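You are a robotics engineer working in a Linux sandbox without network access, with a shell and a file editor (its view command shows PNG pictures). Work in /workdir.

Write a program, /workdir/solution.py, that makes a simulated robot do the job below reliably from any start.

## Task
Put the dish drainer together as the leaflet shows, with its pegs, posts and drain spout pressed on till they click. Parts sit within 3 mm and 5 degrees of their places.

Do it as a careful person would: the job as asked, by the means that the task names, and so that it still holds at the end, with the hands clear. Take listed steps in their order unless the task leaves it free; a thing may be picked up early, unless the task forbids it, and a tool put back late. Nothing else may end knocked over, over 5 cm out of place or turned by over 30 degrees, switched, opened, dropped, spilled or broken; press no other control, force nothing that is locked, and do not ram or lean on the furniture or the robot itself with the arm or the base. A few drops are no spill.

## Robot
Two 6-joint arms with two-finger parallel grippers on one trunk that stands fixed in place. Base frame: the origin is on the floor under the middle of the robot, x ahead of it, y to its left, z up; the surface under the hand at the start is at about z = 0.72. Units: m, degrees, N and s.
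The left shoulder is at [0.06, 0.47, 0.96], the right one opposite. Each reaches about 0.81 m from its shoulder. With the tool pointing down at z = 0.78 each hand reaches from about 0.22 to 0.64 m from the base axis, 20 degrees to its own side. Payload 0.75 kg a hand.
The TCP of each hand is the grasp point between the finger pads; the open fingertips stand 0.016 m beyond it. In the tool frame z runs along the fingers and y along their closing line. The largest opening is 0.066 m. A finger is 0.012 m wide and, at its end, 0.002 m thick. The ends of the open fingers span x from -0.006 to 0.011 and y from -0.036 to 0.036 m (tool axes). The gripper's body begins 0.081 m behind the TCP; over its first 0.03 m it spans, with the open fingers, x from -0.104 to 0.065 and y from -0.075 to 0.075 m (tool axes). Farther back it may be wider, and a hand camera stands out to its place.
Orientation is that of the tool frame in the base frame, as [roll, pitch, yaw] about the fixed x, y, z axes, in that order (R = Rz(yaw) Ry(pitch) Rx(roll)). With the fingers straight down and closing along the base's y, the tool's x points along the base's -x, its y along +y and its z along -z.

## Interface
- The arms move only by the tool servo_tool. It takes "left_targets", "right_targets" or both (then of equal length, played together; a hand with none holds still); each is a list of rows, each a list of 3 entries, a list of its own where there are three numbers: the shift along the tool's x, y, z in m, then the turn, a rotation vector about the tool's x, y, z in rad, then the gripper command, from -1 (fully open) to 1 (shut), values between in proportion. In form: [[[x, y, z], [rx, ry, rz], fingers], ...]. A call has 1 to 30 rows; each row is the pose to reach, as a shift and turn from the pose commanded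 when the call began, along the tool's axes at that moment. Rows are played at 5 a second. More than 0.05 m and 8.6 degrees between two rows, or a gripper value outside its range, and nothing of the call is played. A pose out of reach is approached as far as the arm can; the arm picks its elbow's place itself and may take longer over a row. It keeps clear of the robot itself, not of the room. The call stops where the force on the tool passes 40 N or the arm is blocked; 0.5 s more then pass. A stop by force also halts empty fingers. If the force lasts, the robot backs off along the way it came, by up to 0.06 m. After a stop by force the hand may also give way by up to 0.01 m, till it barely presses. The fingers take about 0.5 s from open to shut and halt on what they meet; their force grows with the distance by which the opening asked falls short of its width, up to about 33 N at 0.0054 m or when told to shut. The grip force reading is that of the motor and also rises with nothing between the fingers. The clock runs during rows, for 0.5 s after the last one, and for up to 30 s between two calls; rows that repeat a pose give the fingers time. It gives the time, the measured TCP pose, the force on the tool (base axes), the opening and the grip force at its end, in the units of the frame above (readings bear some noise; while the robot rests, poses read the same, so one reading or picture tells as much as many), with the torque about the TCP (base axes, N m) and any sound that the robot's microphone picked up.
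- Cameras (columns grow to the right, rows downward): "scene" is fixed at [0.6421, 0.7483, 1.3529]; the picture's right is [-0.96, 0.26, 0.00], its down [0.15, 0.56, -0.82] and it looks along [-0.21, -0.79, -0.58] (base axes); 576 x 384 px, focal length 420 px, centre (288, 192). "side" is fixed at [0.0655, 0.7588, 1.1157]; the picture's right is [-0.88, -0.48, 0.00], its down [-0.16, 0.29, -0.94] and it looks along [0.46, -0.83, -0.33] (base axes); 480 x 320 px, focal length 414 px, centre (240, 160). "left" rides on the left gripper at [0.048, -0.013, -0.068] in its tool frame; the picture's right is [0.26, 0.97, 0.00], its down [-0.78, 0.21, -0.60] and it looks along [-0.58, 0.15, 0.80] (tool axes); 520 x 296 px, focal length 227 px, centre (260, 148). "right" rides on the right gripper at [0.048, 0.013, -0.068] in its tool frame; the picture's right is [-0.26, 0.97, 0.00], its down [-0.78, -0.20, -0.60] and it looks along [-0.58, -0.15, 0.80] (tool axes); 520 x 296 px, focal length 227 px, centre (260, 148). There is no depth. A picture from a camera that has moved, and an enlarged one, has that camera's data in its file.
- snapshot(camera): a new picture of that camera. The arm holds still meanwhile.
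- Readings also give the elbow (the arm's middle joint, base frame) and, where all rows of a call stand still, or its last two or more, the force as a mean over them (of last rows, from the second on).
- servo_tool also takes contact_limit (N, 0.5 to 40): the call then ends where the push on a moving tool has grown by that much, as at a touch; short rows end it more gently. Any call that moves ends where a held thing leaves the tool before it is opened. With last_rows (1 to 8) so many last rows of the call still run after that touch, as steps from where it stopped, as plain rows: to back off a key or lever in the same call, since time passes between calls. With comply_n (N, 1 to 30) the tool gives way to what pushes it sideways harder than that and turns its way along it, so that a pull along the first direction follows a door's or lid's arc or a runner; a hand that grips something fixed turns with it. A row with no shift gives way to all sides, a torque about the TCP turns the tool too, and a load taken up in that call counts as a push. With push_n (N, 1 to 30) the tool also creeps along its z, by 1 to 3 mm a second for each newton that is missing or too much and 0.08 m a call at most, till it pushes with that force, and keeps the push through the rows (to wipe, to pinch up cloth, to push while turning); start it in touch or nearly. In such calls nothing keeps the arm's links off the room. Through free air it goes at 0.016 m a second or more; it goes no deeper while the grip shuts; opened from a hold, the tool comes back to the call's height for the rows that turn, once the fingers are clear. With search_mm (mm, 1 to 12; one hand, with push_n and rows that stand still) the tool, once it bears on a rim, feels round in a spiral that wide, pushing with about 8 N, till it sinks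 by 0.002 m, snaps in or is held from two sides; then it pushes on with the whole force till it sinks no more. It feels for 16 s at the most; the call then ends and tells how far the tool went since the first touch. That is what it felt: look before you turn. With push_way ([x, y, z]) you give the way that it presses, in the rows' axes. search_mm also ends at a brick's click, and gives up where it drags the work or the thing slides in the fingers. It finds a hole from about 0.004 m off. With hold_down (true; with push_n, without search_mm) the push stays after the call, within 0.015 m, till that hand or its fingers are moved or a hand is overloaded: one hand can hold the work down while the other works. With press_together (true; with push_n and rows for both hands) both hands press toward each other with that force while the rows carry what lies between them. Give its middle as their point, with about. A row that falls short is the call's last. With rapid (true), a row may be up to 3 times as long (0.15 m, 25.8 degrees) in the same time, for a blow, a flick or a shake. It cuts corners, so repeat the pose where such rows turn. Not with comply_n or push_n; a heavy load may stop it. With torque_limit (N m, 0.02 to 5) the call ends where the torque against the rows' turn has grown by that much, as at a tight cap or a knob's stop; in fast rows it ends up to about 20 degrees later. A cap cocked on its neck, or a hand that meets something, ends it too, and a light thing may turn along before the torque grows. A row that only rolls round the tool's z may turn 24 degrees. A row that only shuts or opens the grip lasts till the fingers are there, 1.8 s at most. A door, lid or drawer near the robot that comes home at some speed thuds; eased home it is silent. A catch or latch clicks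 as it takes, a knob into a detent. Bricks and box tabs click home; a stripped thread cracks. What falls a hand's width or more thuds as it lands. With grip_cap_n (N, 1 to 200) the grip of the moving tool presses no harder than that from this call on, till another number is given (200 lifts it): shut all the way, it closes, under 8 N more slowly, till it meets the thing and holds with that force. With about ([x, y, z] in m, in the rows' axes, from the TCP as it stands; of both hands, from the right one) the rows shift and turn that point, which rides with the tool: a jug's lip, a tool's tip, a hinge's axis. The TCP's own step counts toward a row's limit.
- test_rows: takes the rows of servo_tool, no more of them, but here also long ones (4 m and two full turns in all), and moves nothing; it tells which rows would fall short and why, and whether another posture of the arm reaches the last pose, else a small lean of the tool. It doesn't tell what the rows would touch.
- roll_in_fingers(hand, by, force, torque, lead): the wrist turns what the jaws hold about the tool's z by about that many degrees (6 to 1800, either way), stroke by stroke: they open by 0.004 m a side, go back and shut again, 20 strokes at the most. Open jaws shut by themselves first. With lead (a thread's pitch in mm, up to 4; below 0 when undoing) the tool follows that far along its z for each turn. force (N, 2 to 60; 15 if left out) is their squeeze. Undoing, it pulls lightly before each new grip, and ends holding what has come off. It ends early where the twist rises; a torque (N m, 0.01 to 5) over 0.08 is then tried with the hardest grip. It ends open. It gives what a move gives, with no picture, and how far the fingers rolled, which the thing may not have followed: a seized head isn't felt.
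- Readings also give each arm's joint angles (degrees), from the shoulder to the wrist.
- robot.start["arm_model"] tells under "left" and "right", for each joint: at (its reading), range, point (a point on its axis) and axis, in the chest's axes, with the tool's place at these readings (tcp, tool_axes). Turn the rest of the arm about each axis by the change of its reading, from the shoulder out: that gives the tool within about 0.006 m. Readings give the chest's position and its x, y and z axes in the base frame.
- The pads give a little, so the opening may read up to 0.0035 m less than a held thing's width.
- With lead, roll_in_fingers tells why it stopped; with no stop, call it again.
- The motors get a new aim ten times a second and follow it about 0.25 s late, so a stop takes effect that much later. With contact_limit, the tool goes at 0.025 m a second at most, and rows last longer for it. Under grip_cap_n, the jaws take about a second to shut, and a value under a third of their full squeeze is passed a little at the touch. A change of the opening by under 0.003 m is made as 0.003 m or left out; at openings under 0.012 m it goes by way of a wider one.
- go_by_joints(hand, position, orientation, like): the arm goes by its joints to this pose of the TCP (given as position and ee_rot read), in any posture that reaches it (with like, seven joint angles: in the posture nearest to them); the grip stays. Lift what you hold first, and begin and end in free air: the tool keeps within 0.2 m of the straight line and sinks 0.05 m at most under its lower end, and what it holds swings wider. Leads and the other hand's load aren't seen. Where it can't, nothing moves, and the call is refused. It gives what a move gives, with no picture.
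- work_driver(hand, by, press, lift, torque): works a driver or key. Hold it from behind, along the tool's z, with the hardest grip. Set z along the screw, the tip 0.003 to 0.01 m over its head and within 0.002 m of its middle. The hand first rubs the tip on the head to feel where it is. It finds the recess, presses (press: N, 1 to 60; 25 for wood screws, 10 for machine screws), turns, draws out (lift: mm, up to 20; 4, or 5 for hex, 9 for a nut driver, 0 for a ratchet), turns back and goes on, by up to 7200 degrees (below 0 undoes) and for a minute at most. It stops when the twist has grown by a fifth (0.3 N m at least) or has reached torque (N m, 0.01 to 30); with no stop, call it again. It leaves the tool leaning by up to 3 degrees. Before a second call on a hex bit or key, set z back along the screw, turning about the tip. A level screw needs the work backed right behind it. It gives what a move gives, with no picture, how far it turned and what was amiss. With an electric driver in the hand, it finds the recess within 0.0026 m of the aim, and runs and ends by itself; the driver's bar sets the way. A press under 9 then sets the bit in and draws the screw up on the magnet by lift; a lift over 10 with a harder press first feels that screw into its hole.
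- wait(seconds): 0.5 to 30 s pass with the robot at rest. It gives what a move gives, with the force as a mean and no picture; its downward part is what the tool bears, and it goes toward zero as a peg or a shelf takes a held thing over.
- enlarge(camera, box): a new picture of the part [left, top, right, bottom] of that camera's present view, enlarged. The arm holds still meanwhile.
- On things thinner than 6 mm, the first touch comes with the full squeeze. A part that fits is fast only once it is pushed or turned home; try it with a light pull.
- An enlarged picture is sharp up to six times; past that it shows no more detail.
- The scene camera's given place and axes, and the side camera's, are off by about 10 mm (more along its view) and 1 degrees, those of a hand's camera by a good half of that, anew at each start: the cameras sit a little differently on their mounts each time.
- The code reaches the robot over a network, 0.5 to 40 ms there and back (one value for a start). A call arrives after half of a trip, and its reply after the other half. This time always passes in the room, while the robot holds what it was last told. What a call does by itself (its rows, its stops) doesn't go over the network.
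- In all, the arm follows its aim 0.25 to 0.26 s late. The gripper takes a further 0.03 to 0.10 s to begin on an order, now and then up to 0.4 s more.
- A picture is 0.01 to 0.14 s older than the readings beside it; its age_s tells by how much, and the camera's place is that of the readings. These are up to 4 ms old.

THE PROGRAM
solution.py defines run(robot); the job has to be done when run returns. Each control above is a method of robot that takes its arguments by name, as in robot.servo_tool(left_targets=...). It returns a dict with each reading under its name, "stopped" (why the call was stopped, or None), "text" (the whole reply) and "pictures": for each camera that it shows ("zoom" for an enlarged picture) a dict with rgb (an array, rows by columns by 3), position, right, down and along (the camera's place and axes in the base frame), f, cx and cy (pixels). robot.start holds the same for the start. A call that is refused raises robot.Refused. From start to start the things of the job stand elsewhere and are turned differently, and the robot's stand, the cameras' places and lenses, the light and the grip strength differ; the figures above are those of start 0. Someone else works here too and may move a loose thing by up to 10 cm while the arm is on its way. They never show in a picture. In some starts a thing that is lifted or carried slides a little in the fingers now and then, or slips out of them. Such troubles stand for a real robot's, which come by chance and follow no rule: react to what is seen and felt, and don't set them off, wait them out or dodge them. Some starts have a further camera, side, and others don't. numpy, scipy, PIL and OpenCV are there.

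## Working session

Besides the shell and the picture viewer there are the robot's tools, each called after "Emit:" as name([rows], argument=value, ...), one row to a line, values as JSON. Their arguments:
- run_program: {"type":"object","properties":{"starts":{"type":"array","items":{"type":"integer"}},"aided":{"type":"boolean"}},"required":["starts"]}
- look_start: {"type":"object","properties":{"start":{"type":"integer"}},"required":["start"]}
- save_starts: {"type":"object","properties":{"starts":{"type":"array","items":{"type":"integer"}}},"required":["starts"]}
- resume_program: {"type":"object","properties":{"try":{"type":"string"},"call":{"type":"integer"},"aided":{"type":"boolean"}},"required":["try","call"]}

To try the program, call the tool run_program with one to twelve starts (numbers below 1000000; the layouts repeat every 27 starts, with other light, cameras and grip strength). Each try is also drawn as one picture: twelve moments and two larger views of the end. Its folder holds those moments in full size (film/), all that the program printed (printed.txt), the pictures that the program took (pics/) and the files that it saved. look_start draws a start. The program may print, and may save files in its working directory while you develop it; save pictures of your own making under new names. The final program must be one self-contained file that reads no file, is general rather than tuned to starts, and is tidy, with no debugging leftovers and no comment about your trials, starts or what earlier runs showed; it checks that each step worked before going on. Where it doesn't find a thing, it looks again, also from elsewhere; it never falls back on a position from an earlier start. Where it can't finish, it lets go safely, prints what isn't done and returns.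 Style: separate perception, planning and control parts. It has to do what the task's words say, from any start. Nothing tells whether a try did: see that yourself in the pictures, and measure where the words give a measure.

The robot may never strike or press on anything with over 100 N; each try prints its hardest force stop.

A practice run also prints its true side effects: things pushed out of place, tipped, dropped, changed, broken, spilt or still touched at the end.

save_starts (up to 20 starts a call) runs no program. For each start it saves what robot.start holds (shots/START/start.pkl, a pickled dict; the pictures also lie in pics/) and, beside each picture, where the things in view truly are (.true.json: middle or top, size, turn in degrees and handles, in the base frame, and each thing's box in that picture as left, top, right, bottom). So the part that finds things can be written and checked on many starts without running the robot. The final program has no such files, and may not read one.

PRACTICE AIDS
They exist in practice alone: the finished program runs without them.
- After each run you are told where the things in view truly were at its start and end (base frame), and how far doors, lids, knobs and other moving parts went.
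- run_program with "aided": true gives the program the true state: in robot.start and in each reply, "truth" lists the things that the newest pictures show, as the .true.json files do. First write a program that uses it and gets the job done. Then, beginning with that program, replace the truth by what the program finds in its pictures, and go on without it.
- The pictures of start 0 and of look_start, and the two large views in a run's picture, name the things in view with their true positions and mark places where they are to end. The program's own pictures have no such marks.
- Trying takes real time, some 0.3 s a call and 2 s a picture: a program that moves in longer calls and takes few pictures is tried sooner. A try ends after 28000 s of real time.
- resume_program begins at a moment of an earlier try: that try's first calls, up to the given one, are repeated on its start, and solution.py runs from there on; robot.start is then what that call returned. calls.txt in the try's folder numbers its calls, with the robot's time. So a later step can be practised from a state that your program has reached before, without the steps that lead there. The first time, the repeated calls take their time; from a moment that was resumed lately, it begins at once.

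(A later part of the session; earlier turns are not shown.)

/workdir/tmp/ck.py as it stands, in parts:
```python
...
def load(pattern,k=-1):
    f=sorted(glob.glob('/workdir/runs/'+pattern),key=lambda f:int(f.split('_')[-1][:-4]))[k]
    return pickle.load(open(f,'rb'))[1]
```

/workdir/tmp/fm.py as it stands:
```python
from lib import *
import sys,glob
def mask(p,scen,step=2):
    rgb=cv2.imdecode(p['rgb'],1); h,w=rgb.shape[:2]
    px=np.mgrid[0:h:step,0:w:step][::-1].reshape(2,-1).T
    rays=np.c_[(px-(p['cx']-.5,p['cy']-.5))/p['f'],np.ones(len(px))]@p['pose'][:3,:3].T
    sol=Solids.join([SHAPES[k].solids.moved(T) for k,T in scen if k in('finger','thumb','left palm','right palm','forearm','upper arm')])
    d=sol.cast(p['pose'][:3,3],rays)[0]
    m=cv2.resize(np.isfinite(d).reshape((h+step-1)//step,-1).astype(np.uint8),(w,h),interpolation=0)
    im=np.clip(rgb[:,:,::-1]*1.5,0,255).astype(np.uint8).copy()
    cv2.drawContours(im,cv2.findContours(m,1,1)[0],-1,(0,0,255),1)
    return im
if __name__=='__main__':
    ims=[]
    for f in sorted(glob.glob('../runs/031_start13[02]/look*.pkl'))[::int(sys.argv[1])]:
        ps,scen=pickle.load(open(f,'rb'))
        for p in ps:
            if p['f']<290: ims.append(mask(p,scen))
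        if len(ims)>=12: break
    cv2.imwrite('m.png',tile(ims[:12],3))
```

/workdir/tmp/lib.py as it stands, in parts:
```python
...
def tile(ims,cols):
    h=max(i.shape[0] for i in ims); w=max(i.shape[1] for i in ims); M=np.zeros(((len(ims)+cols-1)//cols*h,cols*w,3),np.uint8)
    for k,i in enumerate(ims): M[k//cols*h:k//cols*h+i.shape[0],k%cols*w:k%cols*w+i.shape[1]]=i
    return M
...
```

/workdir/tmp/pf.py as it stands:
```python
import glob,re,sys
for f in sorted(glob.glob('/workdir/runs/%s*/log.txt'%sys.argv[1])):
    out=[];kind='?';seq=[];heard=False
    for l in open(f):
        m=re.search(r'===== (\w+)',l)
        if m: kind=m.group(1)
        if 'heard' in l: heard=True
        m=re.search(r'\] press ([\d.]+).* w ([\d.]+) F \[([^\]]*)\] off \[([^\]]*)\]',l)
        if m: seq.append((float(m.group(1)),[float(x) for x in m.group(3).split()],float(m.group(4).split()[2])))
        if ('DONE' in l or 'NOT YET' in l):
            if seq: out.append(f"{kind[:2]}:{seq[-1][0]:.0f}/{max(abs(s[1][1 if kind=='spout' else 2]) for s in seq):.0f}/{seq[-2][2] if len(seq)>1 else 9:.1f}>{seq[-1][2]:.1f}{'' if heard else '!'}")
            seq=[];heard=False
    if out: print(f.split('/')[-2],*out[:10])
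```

View /workdir/tmp/m.png

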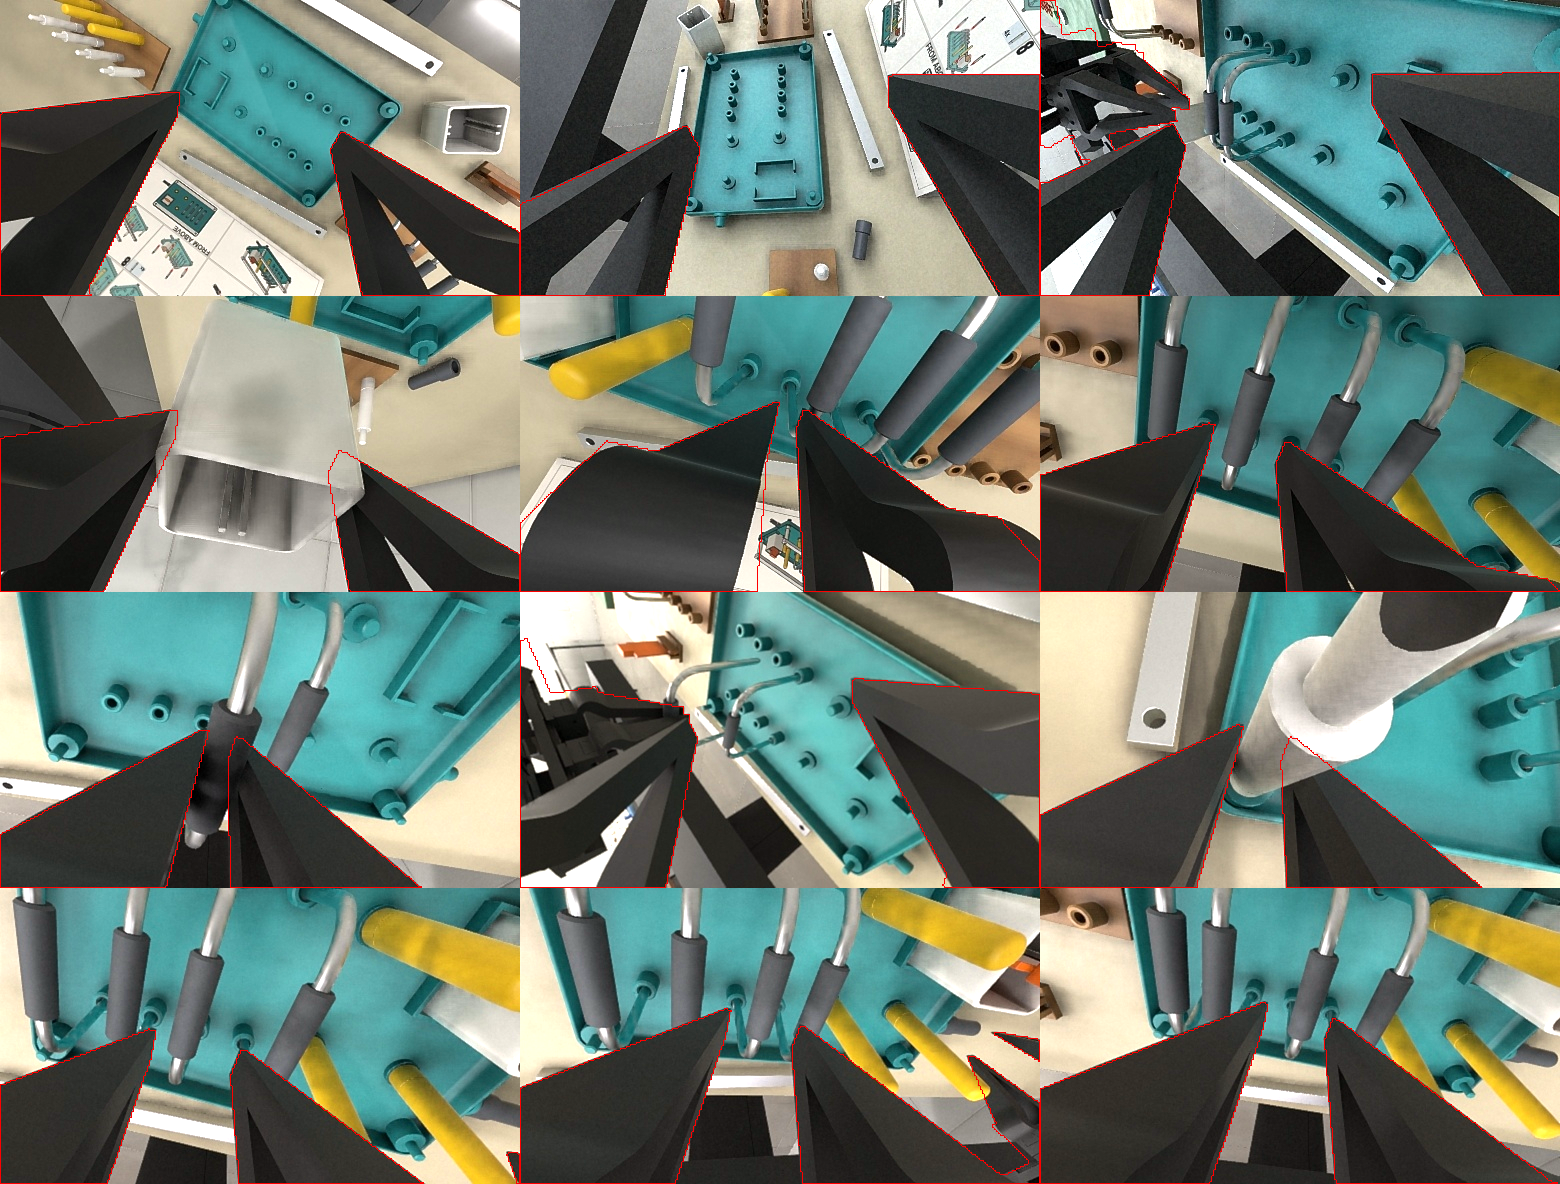

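```bash
cd /workdir/tmp; cat > fm2.py <<'E'
from fm import *
ims=[]
fs=['../runs/031_start132/look223.pkl','../runs/031_start132/look224.pkl','../runs/031_start130/look196.pkl','../runs/031_start132/look316.pkl']+sorted(glob.glob('../runs/031_start13[02]/look*.pkl'))[5::9]
for f in fs:
    ps,scen=pickle.load(open(f,'rb'))
    for p in ps:
        if cv2.imdecode(p['rgb'],1).shape[1]==576 and p['f']<900: ims.append(mask(p,scen))
    if len(ims)>=9: break
cv2.imwrite('m.png',tile(ims[:9],3))
E
python3 fm2.py; sed -n 1,48p ../src/b_arm.py; grep -n "def platform_shape" -A16 ../src/d_models.py
```

```text
# =============================================================================
# Arm kinematics, in the frame of the arm's shoulder.
# =============================================================================

SHOULDERS = {"left": pose((0.06, 0.47, 0.96)), "right": pose((0.06, -0.47, 0.96))}
UPPER_ARM, FOREARM, HAND = np.array([0.05955, 0, 0.3]), 0.3, 0.19974
FLANGE = pose(X * HAND, rot(Y * math.pi / 2))
JOINT_AXES = (Z, Y, Y, X, Y, X)
JOINT_ORIGINS = (pose(), pose(), pose(UPPER_ARM, rot(-Y * math.pi / 2)), pose(X * FOREARM), pose(), pose())


def link_frames(joints):
    """The poses of the six links and, last, of the tool."""
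    frames = [pose()]
    for origin, axis, angle in zip(JOINT_ORIGINS, JOINT_AXES, joints):
        frames.append(frames[-1] @ origin @ pose(rotation=rot(axis * angle)))
    return frames[1:] + [frames[-1] @ FLANGE]


def tool_pose(joints):
    return link_frames(joints)[-1]


def jacobian(joints, point):
    """How a point that rides with the tool shifts and turns with each joint."""
    frames = np.array(link_frames(joints)[:6])
    axes = np.einsum("kij,kj->ki", frames[:, :3, :3], JOINT_AXES)
    return np.c_[np.cross(axes, point - frames[:, :3, 3]), axes].T


def solve_joints(tools):
    """Joint angles for one tool pose or a stack of them; NaN where out of reach."""
    wrist = tools[..., :3, 3] - HAND * tools[..., :3, 2]
    span, upper = np.linalg.norm(wrist, axis=-1), norm(UPPER_ARM)
    with np.errstate(invalid="ignore"):
        at_shoulder = np.arccos((upper ** 2 + span ** 2 - FOREARM ** 2) / (2 * upper * span))
        at_elbow = np.arccos((upper ** 2 + FOREARM ** 2 - span ** 2) / (2 * upper * FOREARM))
    waist = np.arctan2(wrist[..., 1], wrist[..., 0])
    rise = np.arcsin(wrist[..., 2] / span) + at_shoulder
    shoulder = math.atan2(UPPER_ARM[2], UPPER_ARM[0]) - rise
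    dip = math.pi - at_elbow - rise
    along = np.stack([np.cos(waist) * np.cos(dip), np.sin(waist) * np.cos(dip), -np.sin(dip)], -1)
    across = np.stack([-np.sin(waist), np.cos(waist), 0 * waist], -1)
    M = np.stack([along, across, np.cross(along, across)], -2) @ tools[..., :3, :3] @ FLANGE[:3, :3].T
    return np.stack([waist, shoulder, dip - shoulder + math.pi / 2, np.arctan2(M[..., 1, 0], -M[..., 2, 0]),
                     np.arccos(np.clip(M[..., 0, 0], -1, 1)), np.arctan2(M[..., 0, 1], M[..., 0, 2])], -1)
155:def platform_shape():
156-    """What the arms stand on."""
157-    s = Shape(BLACK)
158-    for y in range(-600, 600, 150):
159-        s.block((-240, y, 773), (180, y + 150, 833), (0, 1, 0))
160-    for shoulder in SHOULDERS.values():
161-        s.rod(shoulder[:3, 3] / MM - 120 * Z, shoulder[:3, 3] / MM, 80)
162-    return s.done()
163-
164-
165-def finger_shape(side):
166-    """In the tool's axes, with the pad at y = 0."""
167-    def section(back):
168-        return np.array([(x, side * y, 15.55 - back) for x in (-1.26 - 0.355 * back, 8.6 + 0.203 * back)
169-                         for y in (0.1 * back, min(2.1 + 0.436 * back, 27))])
170-    s = Shape(BLACK)
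171-    tip = section(0)
```

View /workdir/tmp/m.png

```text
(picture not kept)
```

```bash
cd /workdir; python3 tmp/pf.py 0 2>&1 | tail -40 | cut -c1-220; grep -n "1933s" runs/031_start132/log.txt | head -1; awk '/1933s/{f=1} f' runs/031_start132/log.txt | head -30 | cut -c1-200; awk '$0~/19(2[0-9]|3[0-9])\.[0-9]/' runs/031_start132/calls.txt | cut -c1-200 | head -30
```

```text
023_start27 pe:25/20/4.4>0.3
023_start36 pe:17/13/4.9>0.6 pe:17/15/5.2>0.6
024_start27 pe:26/21/4.2>0.4 pe:30/19/4.4>0.8 pe:26/19/4.8>0.4 sp:22/29/1.4>1.1 po:16/11/1.2>0.1 po:22/21/1.0>-0.0 po:26/22/0.8>-0.2 po:16/15/1.1>0.1
024_start35 pe:16/11/5.2>1.2 pe:47/28/-16.6>-20.1! pe:47/28/-29.8>-38.9! pe:47/28/-4.1>-9.7! pe:47/30/-6.3>-14.4! pe:47/28/-11.8>-18.3! pe:47/27/-16.0>-26.0! pe:44/32/-24.2>-23.9!
024_start36 pe:16/13/4.6>0.5 pe:19/14/4.7>1.0 pe:26/19/4.2>0.4
024_start41 pe:22/18/3.8>0.2 pe:19/17/4.5>0.5 pe:16/12/4.8>0.8
025_start55 pe:16/13/5.0>0.3 pe:19/15/4.6>0.7 pe:19/14/6.0>1.6 sp:22/33/0.3>-0.1 po:16/17/1.1>0.1 po:12/6/1.2>1.2! po:30/21/1.4>0.7 po:19/18/0.8>0.1 po:22/19/0.8>-0.2
025_start59 pe:22/19/3.4>0.0 pe:19/16/4.9>1.3 pe:19/14/4.1>0.1 sp:19/21/1.4>-0.0 po:22/20/0.9>-0.0 po:26/24/0.8>-0.0 po:22/18/1.0>0.1 po:16/15/1.1>0.0
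025_start62 pe:16/13/5.4>3.0 pe:16/12/5.2>1.0 pe:19/13/4.2>0.8 sp:19/23/0.9>1.1 po:16/16/0.8>-0.1 po:16/16/0.9>-0.0 po:19/18/1.0>0.6 po:30/22/1.1>0.3
025_start63 pe:19/14/4.0>0.2 pe:22/18/3.7>0.3 pe:26/19/4.6>1.4 sp:16/15/1.5>0.4 po:16/16/0.8>-0.1 po:26/24/0.9>0.2 po:26/21/1.1>0.2 po:22/20/0.9>0.4
025_start68 pe:19/18/4.5>0.7 pe:19/16/4.0>0.6 pe:16/14/5.2>1.1 sp:16/16/1.4>0.1 po:22/20/0.6>-0.4 po:19/18/1.0>-0.1 po:16/14/1.1>-0.0 po:16/16/0.9>-0.2
026_start77 pe:19/19/5.1>0.5 pe:12/11/5.3>0.9 pe:19/17/3.1>0.5 sp:16/19/1.4>0.5 po:19/18/0.9>0.2 po:19/20/1.0>0.1 po:22/19/1.0>0.8! po:16/15/1.1>0.2
026_start87 pe:16/12/6.0>1.2 pe:22/20/4.3>0.5 pe:19/16/4.2>0.6 sp:16/15/1.6>0.8 po:12/13/0.7>-0.0! po:26/23/1.0>0.1 po:19/19/1.0>0.0 po:19/17/0.6>-0.2
027_start104 pe:19/17/4.7>1.5 pe:16/15/4.6>0.1 pe:16/14/2.4>0.2 sp:22/25/1.2>-0.1 po:19/18/0.9>0.0 po:26/24/0.9>-0.0 po:16/15/0.8>-0.0 po:22/21/0.9>-0.0
027_start67 pe:26/22/4.2>0.5 pe:22/18/4.8>1.0! pe:19/17/4.0>0.3 sp:19/17/1.4>0.1 po:22/20/1.0>0.1 po:19/18/0.9>-0.1 po:16/12/1.1>0.1 po:26/20/0.8>-0.0
027_start72 pe:19/17/4.1>0.5 pe:16/14/4.9>0.4 pe:22/19/4.3>0.6 sp:19/18/1.2>-0.1 po:33/20/1.1>0.3 po:22/22/1.2>0.2 po:26/22/0.7>-0.1 po:22/21/0.8>-0.1
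027_start73 pe:19/16/4.4>0.2 pe:26/20/5.3>0.9 pe:19/15/4.6>0.9 sp:22/22/1.4>0.5 po:19/19/1.1>0.2 po:19/20/0.8>0.1 po:16/15/1.3>0.2 po:22/21/1.2>0.2
027_start79 pe:26/23/4.4>1.1 pe:22/20/4.8>1.7 pe:22/15/4.2>0.6 sp:19/18/1.2>0.3 po:16/14/0.8>-0.3 po:16/14/0.7>-0.2 po:26/22/0.9>-0.0 po:26/21/1.3>0.5
027_start80 pe:16/12/4.6>1.0 pe:19/16/5.4>0.7 pe:16/13/5.0>1.6 sp:22/17/1.4>0.3 po:22/21/0.7>-0.0 po:22/19/1.0>0.4 po:12/12/0.9>-0.0 po:19/18/0.9>-0.1
028_start85 pe:16/13/4.8>0.7 pe:19/15/5.3>0.9 pe:26/20/4.0>0.7
028_start93 pe:16/13/4.3>0.4 pe:19/14/4.4>0.7
029_start84 sp:26/29/0.9>-0.2
029_start85 pe:22/21/2.3>0.6 sp:19/20/1.1>-0.1
029_start93 pe:30/22/4.1>1.1 sp:16/21/0.7>-0.2
029_start97 pe:22/22/4.4>0.8 sp:22/23/1.4>0.6
030_start84 pe:22/18/4.5>0.6 po:22/21/0.6>-0.3
030_start85 pe:19/16/2.0>0.2 po:16/18/1.2>0.2
030_start93 pe:26/21/4.3>0.4
030_start97 pe:19/16/4.3>0.6
031_start119 pe:26/20/4.5>1.1 pe:22/19/3.9>0.4 pe:16/12/4.9>1.2 sp:19/19/1.5>0.1 po:19/19/0.9>-0.1 po:19/14/1.2>0.3 po:19/17/0.8>0.5 po:22/19/0.9>-0.1
031_start128 pe:19/17/4.5>0.1 pe:19/16/4.7>0.8 pe:26/22/4.6>0.9 sp:16/19/1.4>0.2 po:16/15/0.8>-0.2 po:22/21/0.9>0.1 po:26/24/0.9>0.1 po:16/12/1.3>0.3
031_start129 pe:19/16/3.9>0.0 pe:16/13/4.8>0.7 pe:22/19/4.2>0.3 sp:16/10/1.3>-0.0 po:22/16/0.9>0.2 po:16/14/0.9>-0.0 po:26/23/0.5>-0.3 po:16/17/1.0>0.2
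031_start130 pe:16/13/5.2>0.8 pe:26/20/5.3>1.0 pe:26/21/4.9>1.2 sp:19/16/1.5>0.2 po:22/23/0.9>-0.0 po:30/5/0.0>-0.1! po:33/3/0.1>-0.1! po:12/14/1.5>0.6 po:16/17/0.9>0.1 po:22/21/1.1>0.7
031_start132 pe:19/14/4.0>0.6 pe:22/18/4.1>0.8 pe:16/12/5.2>0.7 sp:16/12/1.7>0.1 po:36/26/-0.0>0.1! po:36/5/-0.3>-0.1! po:33/34/0.4>0.4! po:33/6/0.0>-0.4!
401:[1933s L385] follow spout [0.01, 0.0] False
[1933s L385] follow spout [0.01, 0.0] False
Trying again: the spout isn't where it was
[1936s L386] follow tray [0.03, 0.03] False
[1936s L387] follow rail [0.17, 0.49] True
[1936s L387] scan [0.47 0.02 0.75] [ 0.11 65.  ] {'anyhow': True}
[1951s L388] WAIT
[1951s L388] no tray 0.43(le.54 ri.64 sc.42 si.44 c0.60)  15s
[1959s L388] WAIT
[1959s L388] no tray 0.43(le.56 ri.64 sc.43 si.44 c0.58)  17s
[1959s L388] no spout 0.00  2s
[1959s L388] no spout 0.00 0.00 0.00  2s
[1959s L388] no spout 0.00 0.00 0.00  2s
[1959s L388] scan [ 0.42 -0.16  0.75] [ 0.11 65.  ] {'anyhow': True}
[1984s L389] WAIT
[1984s L389] no spout 0.15  10s
[1984s L389] no spout 0.00  2s
[1984s L389] no spout 0.54(le.48 ri.78 sc.53 si.40 c0.78)  7s
[1984s L389] no spout 0.53(le.44 ri.79 sc.55 si.40 c0.79)  5s
[1984s L389] scan [ 0.42 -0.16  0.74] [ 0.11 65.  ] {'anyhow': True}
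[1994s L390] no spout 0.00  2s
[1994s L390] no spout 0.00  2s
[2007s L390] WAIT
[2007s L390] FOUND spout 0.57(le.63 ri.76 sc.53 si.40 c0.81) [406 -36 745] yaw 179 up -0.06 13s
[2007s L390] scan [0.47 0.02 0.75] [ 0.2 65. ] {'anyhow': True}
[2020s L391] WAIT
[2020s L391] no tray 0.46(le.56 ri.35 sc.48 si.46 c0.74)  15s
[2029s L391] WAIT
[2029s L391] no tray 0.47(le.58 ri.35 sc.48 si.47 c0.75)  19s
[2029s L391] scan [ 0.42 -0.16  0.75] [ 0.2 65. ] {'anyhow': True}
[2038s L392] no tray 0.42(le.76 ri.43 sc.51 si.42 c0.56)  12s
2254 1920.8 s servo_tool
2255 1921.6 s servo_tool
2256 1921.6 s enlarge
2257 1921.7 s enlarge
2258 1922.6 s servo_tool
2259 1923.7 s servo_tool
2260 1924.9 s servo_tool
2261 1926.0 s servo_tool
2262 1927.8 s servo_tool
2263 1929.1 s servo_tool
2264 1930.3 s servo_tool
2265 1931.4 s servo_tool
2266 1933.2 s servo_tool
2267 1933.2 s enlarge
2268 1933.2 s enlarge
2269 1934.7 s servo_tool
2270 1935.8 s servo_tool
2271 1935.8 s enlarge
2272 1935.9 s enlarge
2273 1936.4 s enlarge
2274 1936.5 s enlarge
2275 1937.1 s enlarge
2276 1937.1 s enlarge
```

```bash
cd /workdir; cat tmp/pl.py; python3 tmp/pl.py 031_start132 1693 1710 | cut -c1-200;  python3 tmp/pl.py 031_start130 1133 1152 | cut -c1-200
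```

```text
import sys; sys.path.insert(0,'/workdir/tmp')
from lib import *
np.set_printoptions(precision=1,suppress=True,linewidth=200)
for p in pickle.load(open(f'/workdir/runs/{sys.argv[1]}/plays.pkl','rb')):
    if float(sys.argv[2])<p['t']<float(sys.argv[3]):
        S=SHOULDERS[p['side']]
        print(p['side'][0],p['t'],p['held'],len(p['c']),np.degrees(p['c'][-1]),np.degrees(p['q']),(S@tool_pose(p['q']))[:3,3]/MM,p['F'])
r 1693.5 spout 1 [ 41.   32.  102.5  22.8  34.9 115.6] [ 34.7  33.7 104.9  19.6  36.5 115.1] [ 396.1 -189.1  756.9] [ -7.6 -31.5   3.3]
l 1694.5 None 1 [-55.8  30.7 106.6  33.3  24.5 102.3] [-49.7  32.6 108.7  34.2  27.6 103.1] [391.  160.1 760.4] [ 1.  25.3  0.5]
r 1695.4 spout 1 [ 41.7  30.8 102.5  24.   34.5 115.6] [ 34.6  33.8 104.9  20.3  36.5 115. ] [ 396.3 -187.5  757.1] [ -4.7 -31.7  -3.4]
l 1696.3 None 1 [-56.5  30.6 106.3  33.2  24.1 102.2] [-49.7  32.6 108.7  34.2  27.6 102.7] [391.1 160.  760.4] [ 1.7 26.2  1.6]
r 1697.5 spout 1 [ 42.4  31.3 102.3  25.   34.1 115.7] [ 34.7  33.9 104.6  20.3  36.2 115.8] [ 397.9 -186.5  757.1] [ 1.1  1.1 -0.8]
r 1698.7 spout 3 [ 34.9  32.5 104.2  20.2  36.2 115.9] [ 34.8  33.3 104.5  20.1  36.2 116.2] [ 399.8 -184.4  761.9] [ 2.7  1.4 -4.5]
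r 1699.8 None 3 [ 35.1  31.9 104.1  20.   36.1 116.3] [ 35.   32.6 104.4  19.8  36.1 116.4] [ 402.  -181.6  767.9] [ 3.2  1.5 -3.9]
r 1701.6 None 6 [ 34.4  25.3 105.   18.4  40.4 117.5] [ 34.7  25.8 105.1  18.4  40.2 117.6] [ 403.6 -182.4  815.6] [ 5.8  5.7 -2.9]
l 1702.9 None 3 [-49.5  31.6 108.2  33.8  27.6 103.4] [-46.   32.2 110.   36.9  29.3 103. ] [407.3 194.6 759.7] [ -0.8 -11.8   7.4]
r 1704.1 None 3 [ 34.8  25.  104.8  18.4  40.2 117.5] [ 34.7  25.5 105.2  18.5  40.1 117.5] [ 403.8 -182.6  817.3] [ 3.4  1.3 -3.3]
l 1705.2 None 3 [-45.8  31.2 109.4  36.5  29.4 103.3] [-43.5  32.1 110.6  38.   31.3 103.2] [415.7 220.3 758.7] [  1.8 -19.8  -2.9]
l 1706.3 None 7 [-45.1  25.1 111.6  34.2  35.5 106.2] [-43.7  31.2 110.8  37.8  32.2 104.9] [415.4 220.9 764.7] [-4.2  1.8  2.5]
l 1707.6 None 3 [-43.4  30.2 110.2  37.4  32.3 105.2] [-44.   31.3 110.8  38.   32.1 104.7] [414.2 218.9 764.1] [-0.9 -1.4 -4. ]
r 1708.7 None 3 [ 34.8  24.7 104.8  18.4  40.4 117.5] [ 34.7  25.5 105.2  18.4  40.4 117.5] [ 403.2 -182.5  817.4] [ 0.9 -0.1 -0.8]
l 1133.7 None 1 [-55.3  32.9 104.   32.7  28.  108.4] [-50.3  33.9 106.3  33.7  31.  107.9] [392.9 158.2 758.7] [-2.  24.1  7.9]
r 1134.7 spout 1 [ 42.2  33.  103.   17.6  34.  114.9] [ 36.3  34.1 105.5  14.7  35.1 113.9] [ 391.4 -189.8  750.1] [ -8.6 -31.7   4.9]
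l 1135.8 None 1 [-56.   32.7 103.7  32.6  27.6 108.3] [-50.3  33.9 106.3  33.7  30.9 108. ] [393.  158.2 758.6] [-3.  28.1  7. ]
r 1136.9 spout 1 [ 43.2  33.2 102.   18.   34.3 115. ] [ 36.4  34.2 105.2  14.3  35.7 114.4] [ 391.3 -189.6  750.3] [-2.6 -1.6  1.6]
r 1138.0 spout 3 [ 36.4  33.3 104.7  14.4  35.6 114.3] [ 36.4  34.2 105.2  14.6  35.5 114.1] [ 391.9 -188.8  750.6] [-1.3 -0.2 -5.2]
r 1139.1 None 3 [ 36.4  33.3 104.7  14.6  35.4 114. ] [ 36.4  34.1 104.9  14.8  35.2 114.1] [ 394.5 -186.9  752.1] [ 1.8  1.3 -2.1]
r 1141.0 None 7 [ 35.4  27.3 105.7  13.2  39.3 115.3] [ 35.5  28.2 105.8  13.9  38.9 114.6] [ 398.5 -191.5  792.3] [ 4.6  4.3 -4.2]
l 1142.3 None 3 [-50.   33.5 105.3  33.1  30.8 109.1] [-47.3  33.5 107.2  35.2  33.  108.9] [406.5 187.5 759.2] [  0.1 -12.3   5.7]
r 1143.5 None 3 [ 35.5  27.5 105.4  13.7  39.  114.8] [ 35.5  28.1 105.8  14.   39.1 114.7] [ 397.6 -191.6  792.6] [-0.9  0.7 -3.5]
l 1144.6 None 3 [-47.   33.1 106.3  35.1  32.7 109.3] [-43.2  33.5 108.5  36.9  35.1 108.8] [419.7 227.2 755.4] [ 2.1 -8.1 -1.3]
l 1146.5 None 7 [-44.8  27.3 109.   33.8  38.8 111.5] [-38.6  28.9 111.   35.9  42.6 110.3] [422.9 281.9 781.3] [ 2.8 -3.5 -4.5]
l 1147.8 None 3 [-40.8  28.2 109.6  35.   40.9 111. ] [-35.2  28.8 112.1  37.4  44.5 110. ] [427.1 315.2 780.5] [ 4.3 -2.6 -2.9]
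r 1148.9 None 3 [ 35.6  27.4 105.3  13.8  39.2 114.8] [ 35.5  28.1 105.7  14.   39.3 114.6] [ 398.  -191.2  793.7] [-0.5 -0.4 -3.4]
```

```bash
cd /workdir; grep -h "stopped in" runs/03*/log.txt | grep TEXT | cut -c1-260 | sort | uniq -c | head; cat src/k_plan.py
```

```text
      1    TEXT ['stopped in row 1 (left hand): the held thing left the tool; the commanded pose is now the measured one']
      1    TEXT ['stops so far: 1', 'stopped in row 1 (right hand): the arm was blocked; the commanded pose is now the measured one']
      1    TEXT ['stops so far: 1, the hardest at 40 N', 'stopped in row 1 (right hand): the force on the tool passed its limit at 40 N (the readings are from after the stop); the commanded pose is now the measured one']
      1    TEXT ['stops so far: 2, the hardest at 40 N', 'stopped in row 1 (left hand): the force on the tool passed its limit at 40 N (the readings are from after the stop); the commanded pose is now the measured one']
      1    TEXT ['stops so far: 2, the hardest at 40 N', 'stopped in row 3 (left hand): the force on the tool passed its limit at 40 N (the readings are from after the stop); the commanded pose is now the measured one']
      1    TEXT ['stops so far: 3, the hardest at 40 N', 'stopped in row 1 (right hand): the arm was blocked; the commanded pose is now the measured one']


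# =============================================================================
# Planning, 2: grasps, handovers, places to watch from, and routes.
# =============================================================================

Hold = collections.namedtuple("Hold", "arm grasp width")
Plan = collections.namedtuple("Plan", "cost first meeting second seat")
NO_PLAN = Plan(math.inf, None, None, None, None)

LOWEST, HIGHEST = np.array([-150, -90, 19, -160, 10, -168]) * DEG, np.array([150, 68.5, 165, 160, 120, 168]) * DEG
EASY_LOW, EASY_HIGH = np.array([-120, -50, 50, -90, 30, -140]) * DEG, np.array([120, 61, 140, 90, 100, 140]) * DEG
PRESSING = np.array([0, 4, 0, 0, 0, 0]) * DEG
BENCH_LENGTH, BENCH_BEHIND = 1.44, 0.47
LIFT = 35 * MM
HOVER = 20 * MM
BEARABLE = 8  # Beyond this cost it may pay to pass a part to the other hand.


def strain(angles):
    """How awkward postures are: endless near a joint's end, a straight elbow or a straight wrist."""
    share = np.maximum((EASY_LOW - angles) / (EASY_LOW - LOWEST), (angles - EASY_HIGH) / (HIGHEST - EASY_HIGH))
    return np.where(share <= 1, (1, 1.5, 8, 1, 2, 1) * share.clip(0) ** 2, np.inf).sum(-1)


def tightness(gap, least, ample):
    return math.inf if gap < least * MM else 2 * max((ample * MM - gap) / ((ample - least) * MM), 0) ** 2


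def cheapest(guesses, extra, patience=40):
    """The index at which guess + extra(index) is least, and that sum. Extras are dear, and never negative."""
    best, least = None, math.inf
    for flat in np.argsort(guesses, axis=None)[:20000]:
        index = np.unravel_index(flat, guesses.shape)
        patience -= best is not None
        if guesses[index] >= least or patience < 0:
            break
        cost = guesses[index] + extra(*index)
        if cost < least:
            best, least = index, cost
    return best, least


def feasible(guesses, best, most=150):
    """The most promising grasps among those that there is room for."""
    order = np.argsort(guesses)[:np.isfinite(guesses).sum()]
    return np.fromiter(itertools.islice((k for k in order if best(k)[1] < math.inf), most), int)


@functools.lru_cache(maxsize=None)
def finger_solids(opening):
    return solids_of([Thing("finger", pose(Y * opening / 2)), Thing("thumb", pose(-Y * opening / 2))])


def opening_for(width):
    return min(width + (13 if width > 6 * MM else 10) * MM, WIDEST)


def backed(tools, widths, share=1.0):
    """Tool poses drawn back from their grasps, till the fingers are well clear of things that wide."""
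    poses = tools.copy()
    poses[..., :3, 3] -= share * np.maximum(35 * MM, widths)[..., None] * tools[..., :3, 2]
    return poses


class Planner:
    def __init__(self, scene):
        self.scene = scene

    def gap(self, solids, obstacles, limit):
        """How far solids keep from the obstacles, from the table and from its far edges, where walls may be."""
        tray, top = self.scene.first("tray"), self.scene.table.pose[2, 3]
        x, y, length = (0.4, 0, 1.24) if tray in self.scene.missing else (*tray.middle[:2], BENCH_LENGTH)
        low, high = solids.wire.min(0), solids.wire.max(0)
        return min(low[2] - top, x + BENCH_BEHIND - high[0], length / 2 - max(high[1] - y, y - low[1]), solids.gap(obstacles, limit))

    def crowding(self, arm, tool, width, obstacles, part, reserve):
        """How tight it is for the open hand at a grasp and on its way there."""
        fingers, palm = finger_solids(opening_for(width)), SHAPES[arm.side + " palm"].solids
        cost = sum(tightness((solids.wire @ tool[2, :3]).min() + tool[2, 3] - self.scene.table.pose[2, 3], least, ample)
                   for solids, least, ample in ((finger_solids(width), 0, 2), (palm, 7, 22)))
        # The robot keeps the hand off its own platform by where it reads it to be.
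        read, platform = SHOULDERS[arm.side] @ tool_pose(arm.angles_for(tool) + reserve), self.scene.platform.shape.solids
        for solids, place, others, least, ample in (
                (palm, tool, platform, 0, 6), (palm, read, platform, -2, 4), (palm, tool, obstacles, 5, 22),
                (fingers, tool, obstacles, 1, 6), (palm, tool, part, 6, 12), (fingers, tool, part, 1.5, 3),
                (fingers, backed(tool, width, 0.5), obstacles, 1.5, 6), (palm, backed(tool, width), obstacles, 7, 15)):
            if cost < math.inf:
                cost += tightness(solids.moved(place).gap(others, ample * MM), least, ample)
        return cost

    def options(self, arm, part, at, way, holds, widths, reserve=0.0):
        """For each grasp, what it costs to have the part at a pose and to move it out along a way: a guess,
        and a function that gives the best turn of the part and what the things around add to the guess."""
        turns = KINDS[part.kind].turns
        tools = at @ turns[:, None] @ holds
        tilt = np.arccos(-tools[..., 2, 2].clip(-1, 1))
        costs = strain(arm.angles_for(tools) + reserve) + np.where(tilt < 82 * DEG, (tilt / (50 * DEG)) ** 2, np.inf)
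        costs += 0.3 * strain(arm.angles_for(pose(way) @ tools)) + 0.1 * strain(arm.angles_for(backed(tools, widths)))
        obstacles = solids_of(self.scene.obstacles(part, self.scene.platform)).near(at[:3, 3], 0.45)
        own, guesses = part.shape.solids.moved(at), costs.min(0)

        @functools.lru_cache(maxsize=None)
        def best(k):
            index, cost = cheapest(costs[:, k], lambda i: self.crowding(arm, tools[i, k], widths[k], obstacles, own, reserve))
            return turns[index or 0], cost - guesses[k]
        return guesses, best

    def plan(self, part, home, way, placers, at=None, bearable=BEARABLE):
        """How to get a part home, coming in against a way: with one hand, or else from one hand to the other.
        With 'at', as if the part lay there."""
        kind, arms = KINDS[part.kind], self.scene.arms
        holds, widths, costs = kind.grasps, kind.widths, kind.costs
        holder = next((arm for arm in arms if arm.held is part), None)
        if holder and at is None:
            holds, widths, costs = np.r_[holds, [inv(part.local)]], np.r_[widths, holder.width], np.r_[costs, 0]
            takes = {holder: (np.r_[np.full(len(kind.costs), np.inf), 0], lambda k: (pose(), 0.0))}
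        else:
            takes = {arm: self.options(arm, part, part.pose if at is None else at, Z * LIFT, holds, widths) for arm in arms}
        reserve = PRESSING * kind.clicks * home[2, 2]
        puts = {arm: self.options(arm, part, home, way, holds, widths, reserve) for arm in placers}

        def single(arm):
            (take, taking), (put, putting) = takes[arm], puts[arm]
            index, cost = cheapest(take + put + costs, lambda k: taking(k)[1] + putting(k)[1], 100)
            if index is None:
                return NO_PLAN
            turn = taking(*index)[0]
            return Plan(cost, Hold(arm, turn @ holds[index], widths[index]), None, None, home @ putting(*index)[0] @ inv(turn))

        def double(giver):
            taker = self.scene.other(giver)
            (take, taking), (put, putting) = takes[giver], puts[taker]
            firsts, seconds = (feasible(guesses + costs, best) for guesses, best in (takes[giver], puts[taker]))
            one, two = holds[firsts], kind.turns[:, None] @ holds[seconds]
            tips, wrists = (np.linalg.norm((one @ point)[:, None, None] - two @ point, axis=-1) for point in (FINGERTIP, WRIST))
            guesses = 4 + (1.5 - tips / 0.03).clip(0) + (3 - wrists / 0.13).clip(0)
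            guesses += (take + costs)[firsts, None, None] + (put + costs)[seconds]
            guesses[(wrists < 0.25) | (tips < 18 * MM)] = np.inf

            def meeting(a, t, b):
                return self.meeting(Hold(giver, one[a], widths[firsts[a]]), Hold(taker, two[t, b], widths[seconds[b]]))

            def extra(a, t, b):
                cost = taking(firsts[a])[1] + putting(seconds[b])[1]
                return cost + meeting(a, t, b)[1] if cost < math.inf else cost

            index, cost = cheapest(guesses, extra, 200)
            if index is None:
                return NO_PLAN
            a, t, b = index
            turn = taking(firsts[a])[0]
            return Plan(cost, Hold(giver, turn @ one[a], widths[firsts[a]]), meeting(*index)[0] @ inv(turn),
                              Hold(taker, turn @ two[t, b], widths[seconds[b]]),
                              home @ putting(seconds[b])[0] @ inv(turn @ kind.turns[t]))

        plans = [NO_PLAN] + [single(arm) for arm in takes if arm in puts]
        if min(plan.cost for plan in plans) >= bearable:
            plans += [double(arm) for arm in takes if self.scene.other(arm) in puts]
        return min(plans, key=lambda plan: plan.cost)

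    def free_spots(self, part, rests):
        """Poses in which the part could lie on the table with room around it, in groups, the best first."""
        others = [thing for thing in self.scene.things if thing is not part]
        obstacles, middles = solids_of(others), np.array([thing.middle for thing in others])
        feet = obstacles.wire[:, :2]
        low, high = np.maximum(middles.min(0)[:2], (0.29, -1)), feet.max(0) - 0.03
        spots = np.mgrid[low[0]:high[0]:0.02, feet[:, 1].min() + 0.03:high[1]:0.02].reshape(2, -1).T
        reach = cdist(spots, [shoulder[:2, 3] for shoulder in SHOULDERS.values()]).min(1)
        merits = cdist(spots, feet).min(1).clip(0, 0.09) - 0.3 * (reach - 0.45).clip(0) - 0.1 * cdist(spots, [part.middle[:2]])[:, 0]
        for _ in range(6):
            spot = spots[merits.argmax()]
            merits[cdist(spots, [spot])[:, 0] < 0.1] = -np.inf
            for rest in rests:
                poses = [flat_pose(*spot, self.scene.table.pose[2, 3], yaw * DEG) @ rest for yaw in range(0, 360, 30)]
                yield [T for T in poses if part.shape.solids.moved(T).gap(obstacles, 0.02) > 0.015]

    def stopover(self, part, *onward):
        """How to lay the part on the table; if a home, a way and placers follow, so that it can go on there.
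        As a last resort it is set down as it hangs from the hand, and may tip over."""
        holds = [Hold(arm, inv(part.local), arm.width) for arm in self.scene.arms if arm.held is part]
        if not (hold := holds[0] if holds else self.any_hold(part)):
            return NO_PLAN
        hanging = [shifted(rests_of(part, [-hold.grasp[:3, 2]])[0], Z * height) for height in (0, 10 * MM)]
        for poses in itertools.chain(self.free_spots(part, rests_of(part)[:2]), self.free_spots(part, hanging)):
            plans = [self.plan(part, T, Z * LIFT, self.scene.arms) for T in poses]
            index, _ = cheapest(np.array([plan.cost for plan in plans]),
                                lambda k: self.plan(part, *onward, at=poses[k]).cost if onward else 0)
            if index:
                return plans[index[0]]
        return NO_PLAN

    def hindrance(self, part, at, way, arms):
        """What it costs at the least to hold the part at a pose."""
        kind = KINDS[part.kind]
        choices = (self.options(arm, part, at, way, kind.grasps, kind.widths) for arm in arms)
        return min((cheapest(guesses + kind.costs, lambda k: best(k)[1])[1] for guesses, best in choices), default=math.inf)

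    def tray_shift(self, part, home, way, placers):
        """A hold on the tray's end, and a short way to slide that end which makes room at the part and its home."""
        scene, tray = self.scene, self.scene.first("tray")
        hold, family, choices = self.any_hold(tray), scene.family(tray), [(math.inf, None)]
        for bearing in range(0, 360, 45) if hold else ():
            step = rot(Z * bearing * DEG) @ X * 28 * MM
            move = tray.pose @ flat_pose(step[0] / 2, step[1], 0, -step[0] / TRAY_LENGTH) @ inv(tray.pose)
            with scene.belief.on_trial():
                scene.attach(tray, scene.table, move @ tray.pose, SLACK)
                if solids_of(family).gap(solids_of(scene.obstacles(*family)), 10 * MM) > 5 * MM:
                    roundabout = 20 + self.hindrance(part, part.pose, Z * LIFT, scene.arms)
                    roundabout += self.hindrance(part, move @ home, way, placers)
                    cost = min(self.plan(part, move @ home, way, placers).cost, roundabout)
                    choices.append((cost, (hold, tray.pose[:3, :3] @ step)))
        return min(choices, key=lambda choice: choice[0])[1]

    def hold(self, arm, thing):
        """The best way for an arm to hold a thing where it is."""
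        kind = KINDS[thing.kind]
        guesses, best = self.options(arm, thing, thing.pose, np.zeros(3), kind.grasps, kind.widths)
        index, _ = cheapest(guesses + kind.costs, lambda k: best(k)[1])
        return index and Hold(arm, best(*index)[0] @ kind.grasps[index], kind.widths[index])

    def any_hold(self, thing):
        return next(filter(None, (self.hold(arm, thing) for arm in self.scene.arms if not arm.held)), None)

    def meeting(self, first, second):
        """A pose of the part in the air at which both hands can hold it, and its cost."""
        hands = [[finger_solids(opening_for(hold.width)).moved(hold.grasp), SHAPES[hold.arm.side + " palm"].solids.moved(hold.grasp)]
                 for hold in (first, second)]
        shut = finger_solids(first.width).moved(first.grasp)
        cost = tightness(shut.gap(finger_solids(second.width).moved(second.grasp), 20 * MM), 9, 20)
        if cost < math.inf:
            cost += tightness(Solids.join(hands[0]).gap(Solids.join(hands[1]), 15 * MM), 9, 15)
            cost += tightness(hands[0][1].gap(hands[1][1], 45 * MM), 25, 45)
        if cost == math.inf:
            return None, cost
        across = ((second.grasp - first.grasp) @ WRIST)[:3]
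        level = turn_onto(across, second.arm.base.pose[:3, 3] - first.arm.base.pose[:3, 3])
        middle = (first.grasp[:3, 3] + second.grasp[:3, 3]) / 2
        poses = MEETING_POSES @ pose(-level @ middle, level)
        poses[:, 2, 3] += self.scene.table.pose[2, 3]
        costs = np.zeros(len(poses))
        for hold in (first, second):
            tools = poses @ hold.grasp
            costs += strain(hold.arm.angles_for(tools)) + 0.3 * strain(hold.arm.angles_for(backed(tools, hold.width)))
            costs += np.where(tools[:, 2, 2] < 0.15, (1 + tools[:, 2, 2]) ** 2, np.inf)
        return poses[costs.argmin()], cost + costs.min()

    def moving_solids(self, arm, angles):
        tool, forearm = arm.tool_at(angles), arm.base.pose @ link_frames(angles + arm.joints.offsets)[2]
        riders = [thing for thing in self.scene.scenery() if thing.parent is arm.tool]
        return Solids.join([thing.shape.solids.moved(tool @ thing.local) for thing in riders]
                           + [SHAPES["forearm"].solids.moved(forearm)])

    def obstacles(self, arm):
        return solids_of(self.scene.obstacles(arm.held) + self.scene.other(arm).body)

    def rest(self, arm):
        """A posture out of the way, on the arm's own side."""
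        return np.array([math.copysign(10, -arm.base.pose[1, 3]), -25, 115, 0, 70, 0]) * DEG

    def route(self, arm, goal, clearance):
        """Postures that lead the arm to a goal, clear of everything by so many millimetres, or None."""
        obstacles, ends = self.obstacles(arm), (arm.angles, goal)
        tools = [arm.tool_at(angles) for angles in ends]
        gaps = [self.gap(self.moving_solids(arm, angles), obstacles, 40 * MM) for angles in ends]

        def raised(angles, tool):
            inward = unit((arm.base.pose - tool)[:3, 3] * (1, 1, 0))
            shifts = [(Z + inward * share) * height for height in (0.04, 0.08, 0.12, 0.17) for share in (0, 0.4)]
            postures = [arm.angles_for(shifted(tool, shift)) for shift in shifts + [-0.06 * tool[:3, 2]]]
            return [angles] + [posture for posture in postures if strain(posture) < math.inf]

        @functools.lru_cache(maxsize=None)
        def risk(a, b):
            count = int(norm(np.subtract(b, a) * (0.6, 0.6, 0.45, 0.25, 0.3, 0.15)) / 0.015 + 0.99)
            total = 0.0
            for angles in np.linspace(a, b, count + 1)[1:]:
                place = arm.tool_at(angles)[:3, 3]
                allowed = min(gap - 2 * MM + 0.1 * norm(place - tool[:3, 3]) for gap, tool in zip(gaps, tools))
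                gap = self.gap(self.moving_solids(arm, angles), obstacles, 40 * MM)
                total += 0.1 * tightness(gap, min(clearance, allowed / MM - 0.2 * abs(allowed / MM)), 40)
                if total == math.inf:
                    break
            return total

        middle = np.mean(ends, 0)
        detours = ([], [middle - np.array([0, 15, 0, 0, 0, 0]) * DEG], [np.r_[self.rest(arm)[:3], middle[3:]]])
        routes = [[ends[0], out] + detour + [back, goal]
                  for out in raised(ends[0], tools[0]) for detour in detours for back in raised(goal, tools[1])]
        lengths = np.array([np.linalg.norm(np.diff(route, axis=0) * (1, 1, 1, 0.5, 0.5, 0.3), axis=1).sum() for route in routes])

        def route_risk(k):
            total, stops = 0.0, list(map(tuple, routes[k]))
            for n in [0, -2] + list(range(1, len(stops) - 2)):
                total += risk(stops[n], stops[n + 1]) if total < math.inf else 0
            return total

        index, _ = cheapest(lengths, route_risk, 12)
        return index and routes[index[0]][1:]

    def viewpoint(self, arm, points, busy=(), steep=35 * DEG, shun=(), height=0.0):
        """A posture from which the arm's camera sees the points, clear of the other arm in its busy postures,
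        and from another side than the lines of sight that are to be shunned."""
        other, middle = self.scene.other(arm), points.mean(0)
        eye = arm.camera.local[:3, 3]
        aim = pose(rotation=turn_onto(np.array([0.012, 0, 0.012]) - eye, Z)) @ pose(-eye)
        nearest = max(0.17, 2.0 * np.linalg.norm(points - middle, axis=1).max())
        ranges = np.repeat(nearest + np.array([0, 0.05, 0.11, 0.19, 0.3]), len(VIEW_TURNS))
        sights = np.tile(VIEW_TURNS, (5, 1, 1))
        lines = sights[:, :3, 2]
        sights[:, :3, 3] = middle - lines * ranges[:, None]
        postures = arm.angles_for(sights @ aim)
        guesses = strain(postures) + 6 * ranges + ((np.arcsin(-lines[:, 2]) - steep) / (30 * DEG)) ** 2
        guesses += np.nan_to_num(np.linalg.norm(postures - arm.angles, axis=1)) * 0.3
        guesses[(sights @ aim)[:, 2, 3] < self.scene.table.pose[2, 3] + height] = np.inf
        for line in shun:
            guesses += 1.5 * (lines @ unit(line)) ** 4
        hands = [self.moving_solids(other, angles) for angles in busy]
        things = [solids_of(self.scene.obstacles(arm.held, other.held))]
        blinds, obstacles = Solids.join(things + hands[-1:]), Solids.join([self.obstacles(arm)] + hands)

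        @functools.lru_cache(maxsize=None)
        def hidden(place):
            rays = points - place
            return np.mean((1 - blinds.cast(np.array(place), rays)[0]) * np.linalg.norm(rays, axis=1) > 22 * MM)

        def extra(k):
            cost = 5 * hidden(tuple(sights[k, :3, 3].round(4)))
            return cost + tightness(self.gap(self.moving_solids(arm, postures[k]), obstacles, 55 * MM), 30, 55)

        index, _ = cheapest(guesses, extra, 120)
        return None if index is None else postures[index]


MEETING_POSES = np.array([pose((x, y, 0.21), rot(Z * yaw * DEG) @ rot(X * lean * DEG) @ rot(Y * roll * DEG))
                          for x in (0.38, 0.46) for y in (-0.05, 0.05) for yaw in (-25, 0, 25) for lean in (-20, 0, 20)
                          for roll in range(0, 360, 20)])
VIEW_TURNS = np.array([pose(rotation=rot(Z * yaw * DEG) @ rot(Y * (90 + dip) * DEG) @ rot(Z * roll * DEG))
                       for yaw in range(0, 360, 15) for dip in (15, 27, 40, 55, 72) for roll in range(0, 360, 45)])
```

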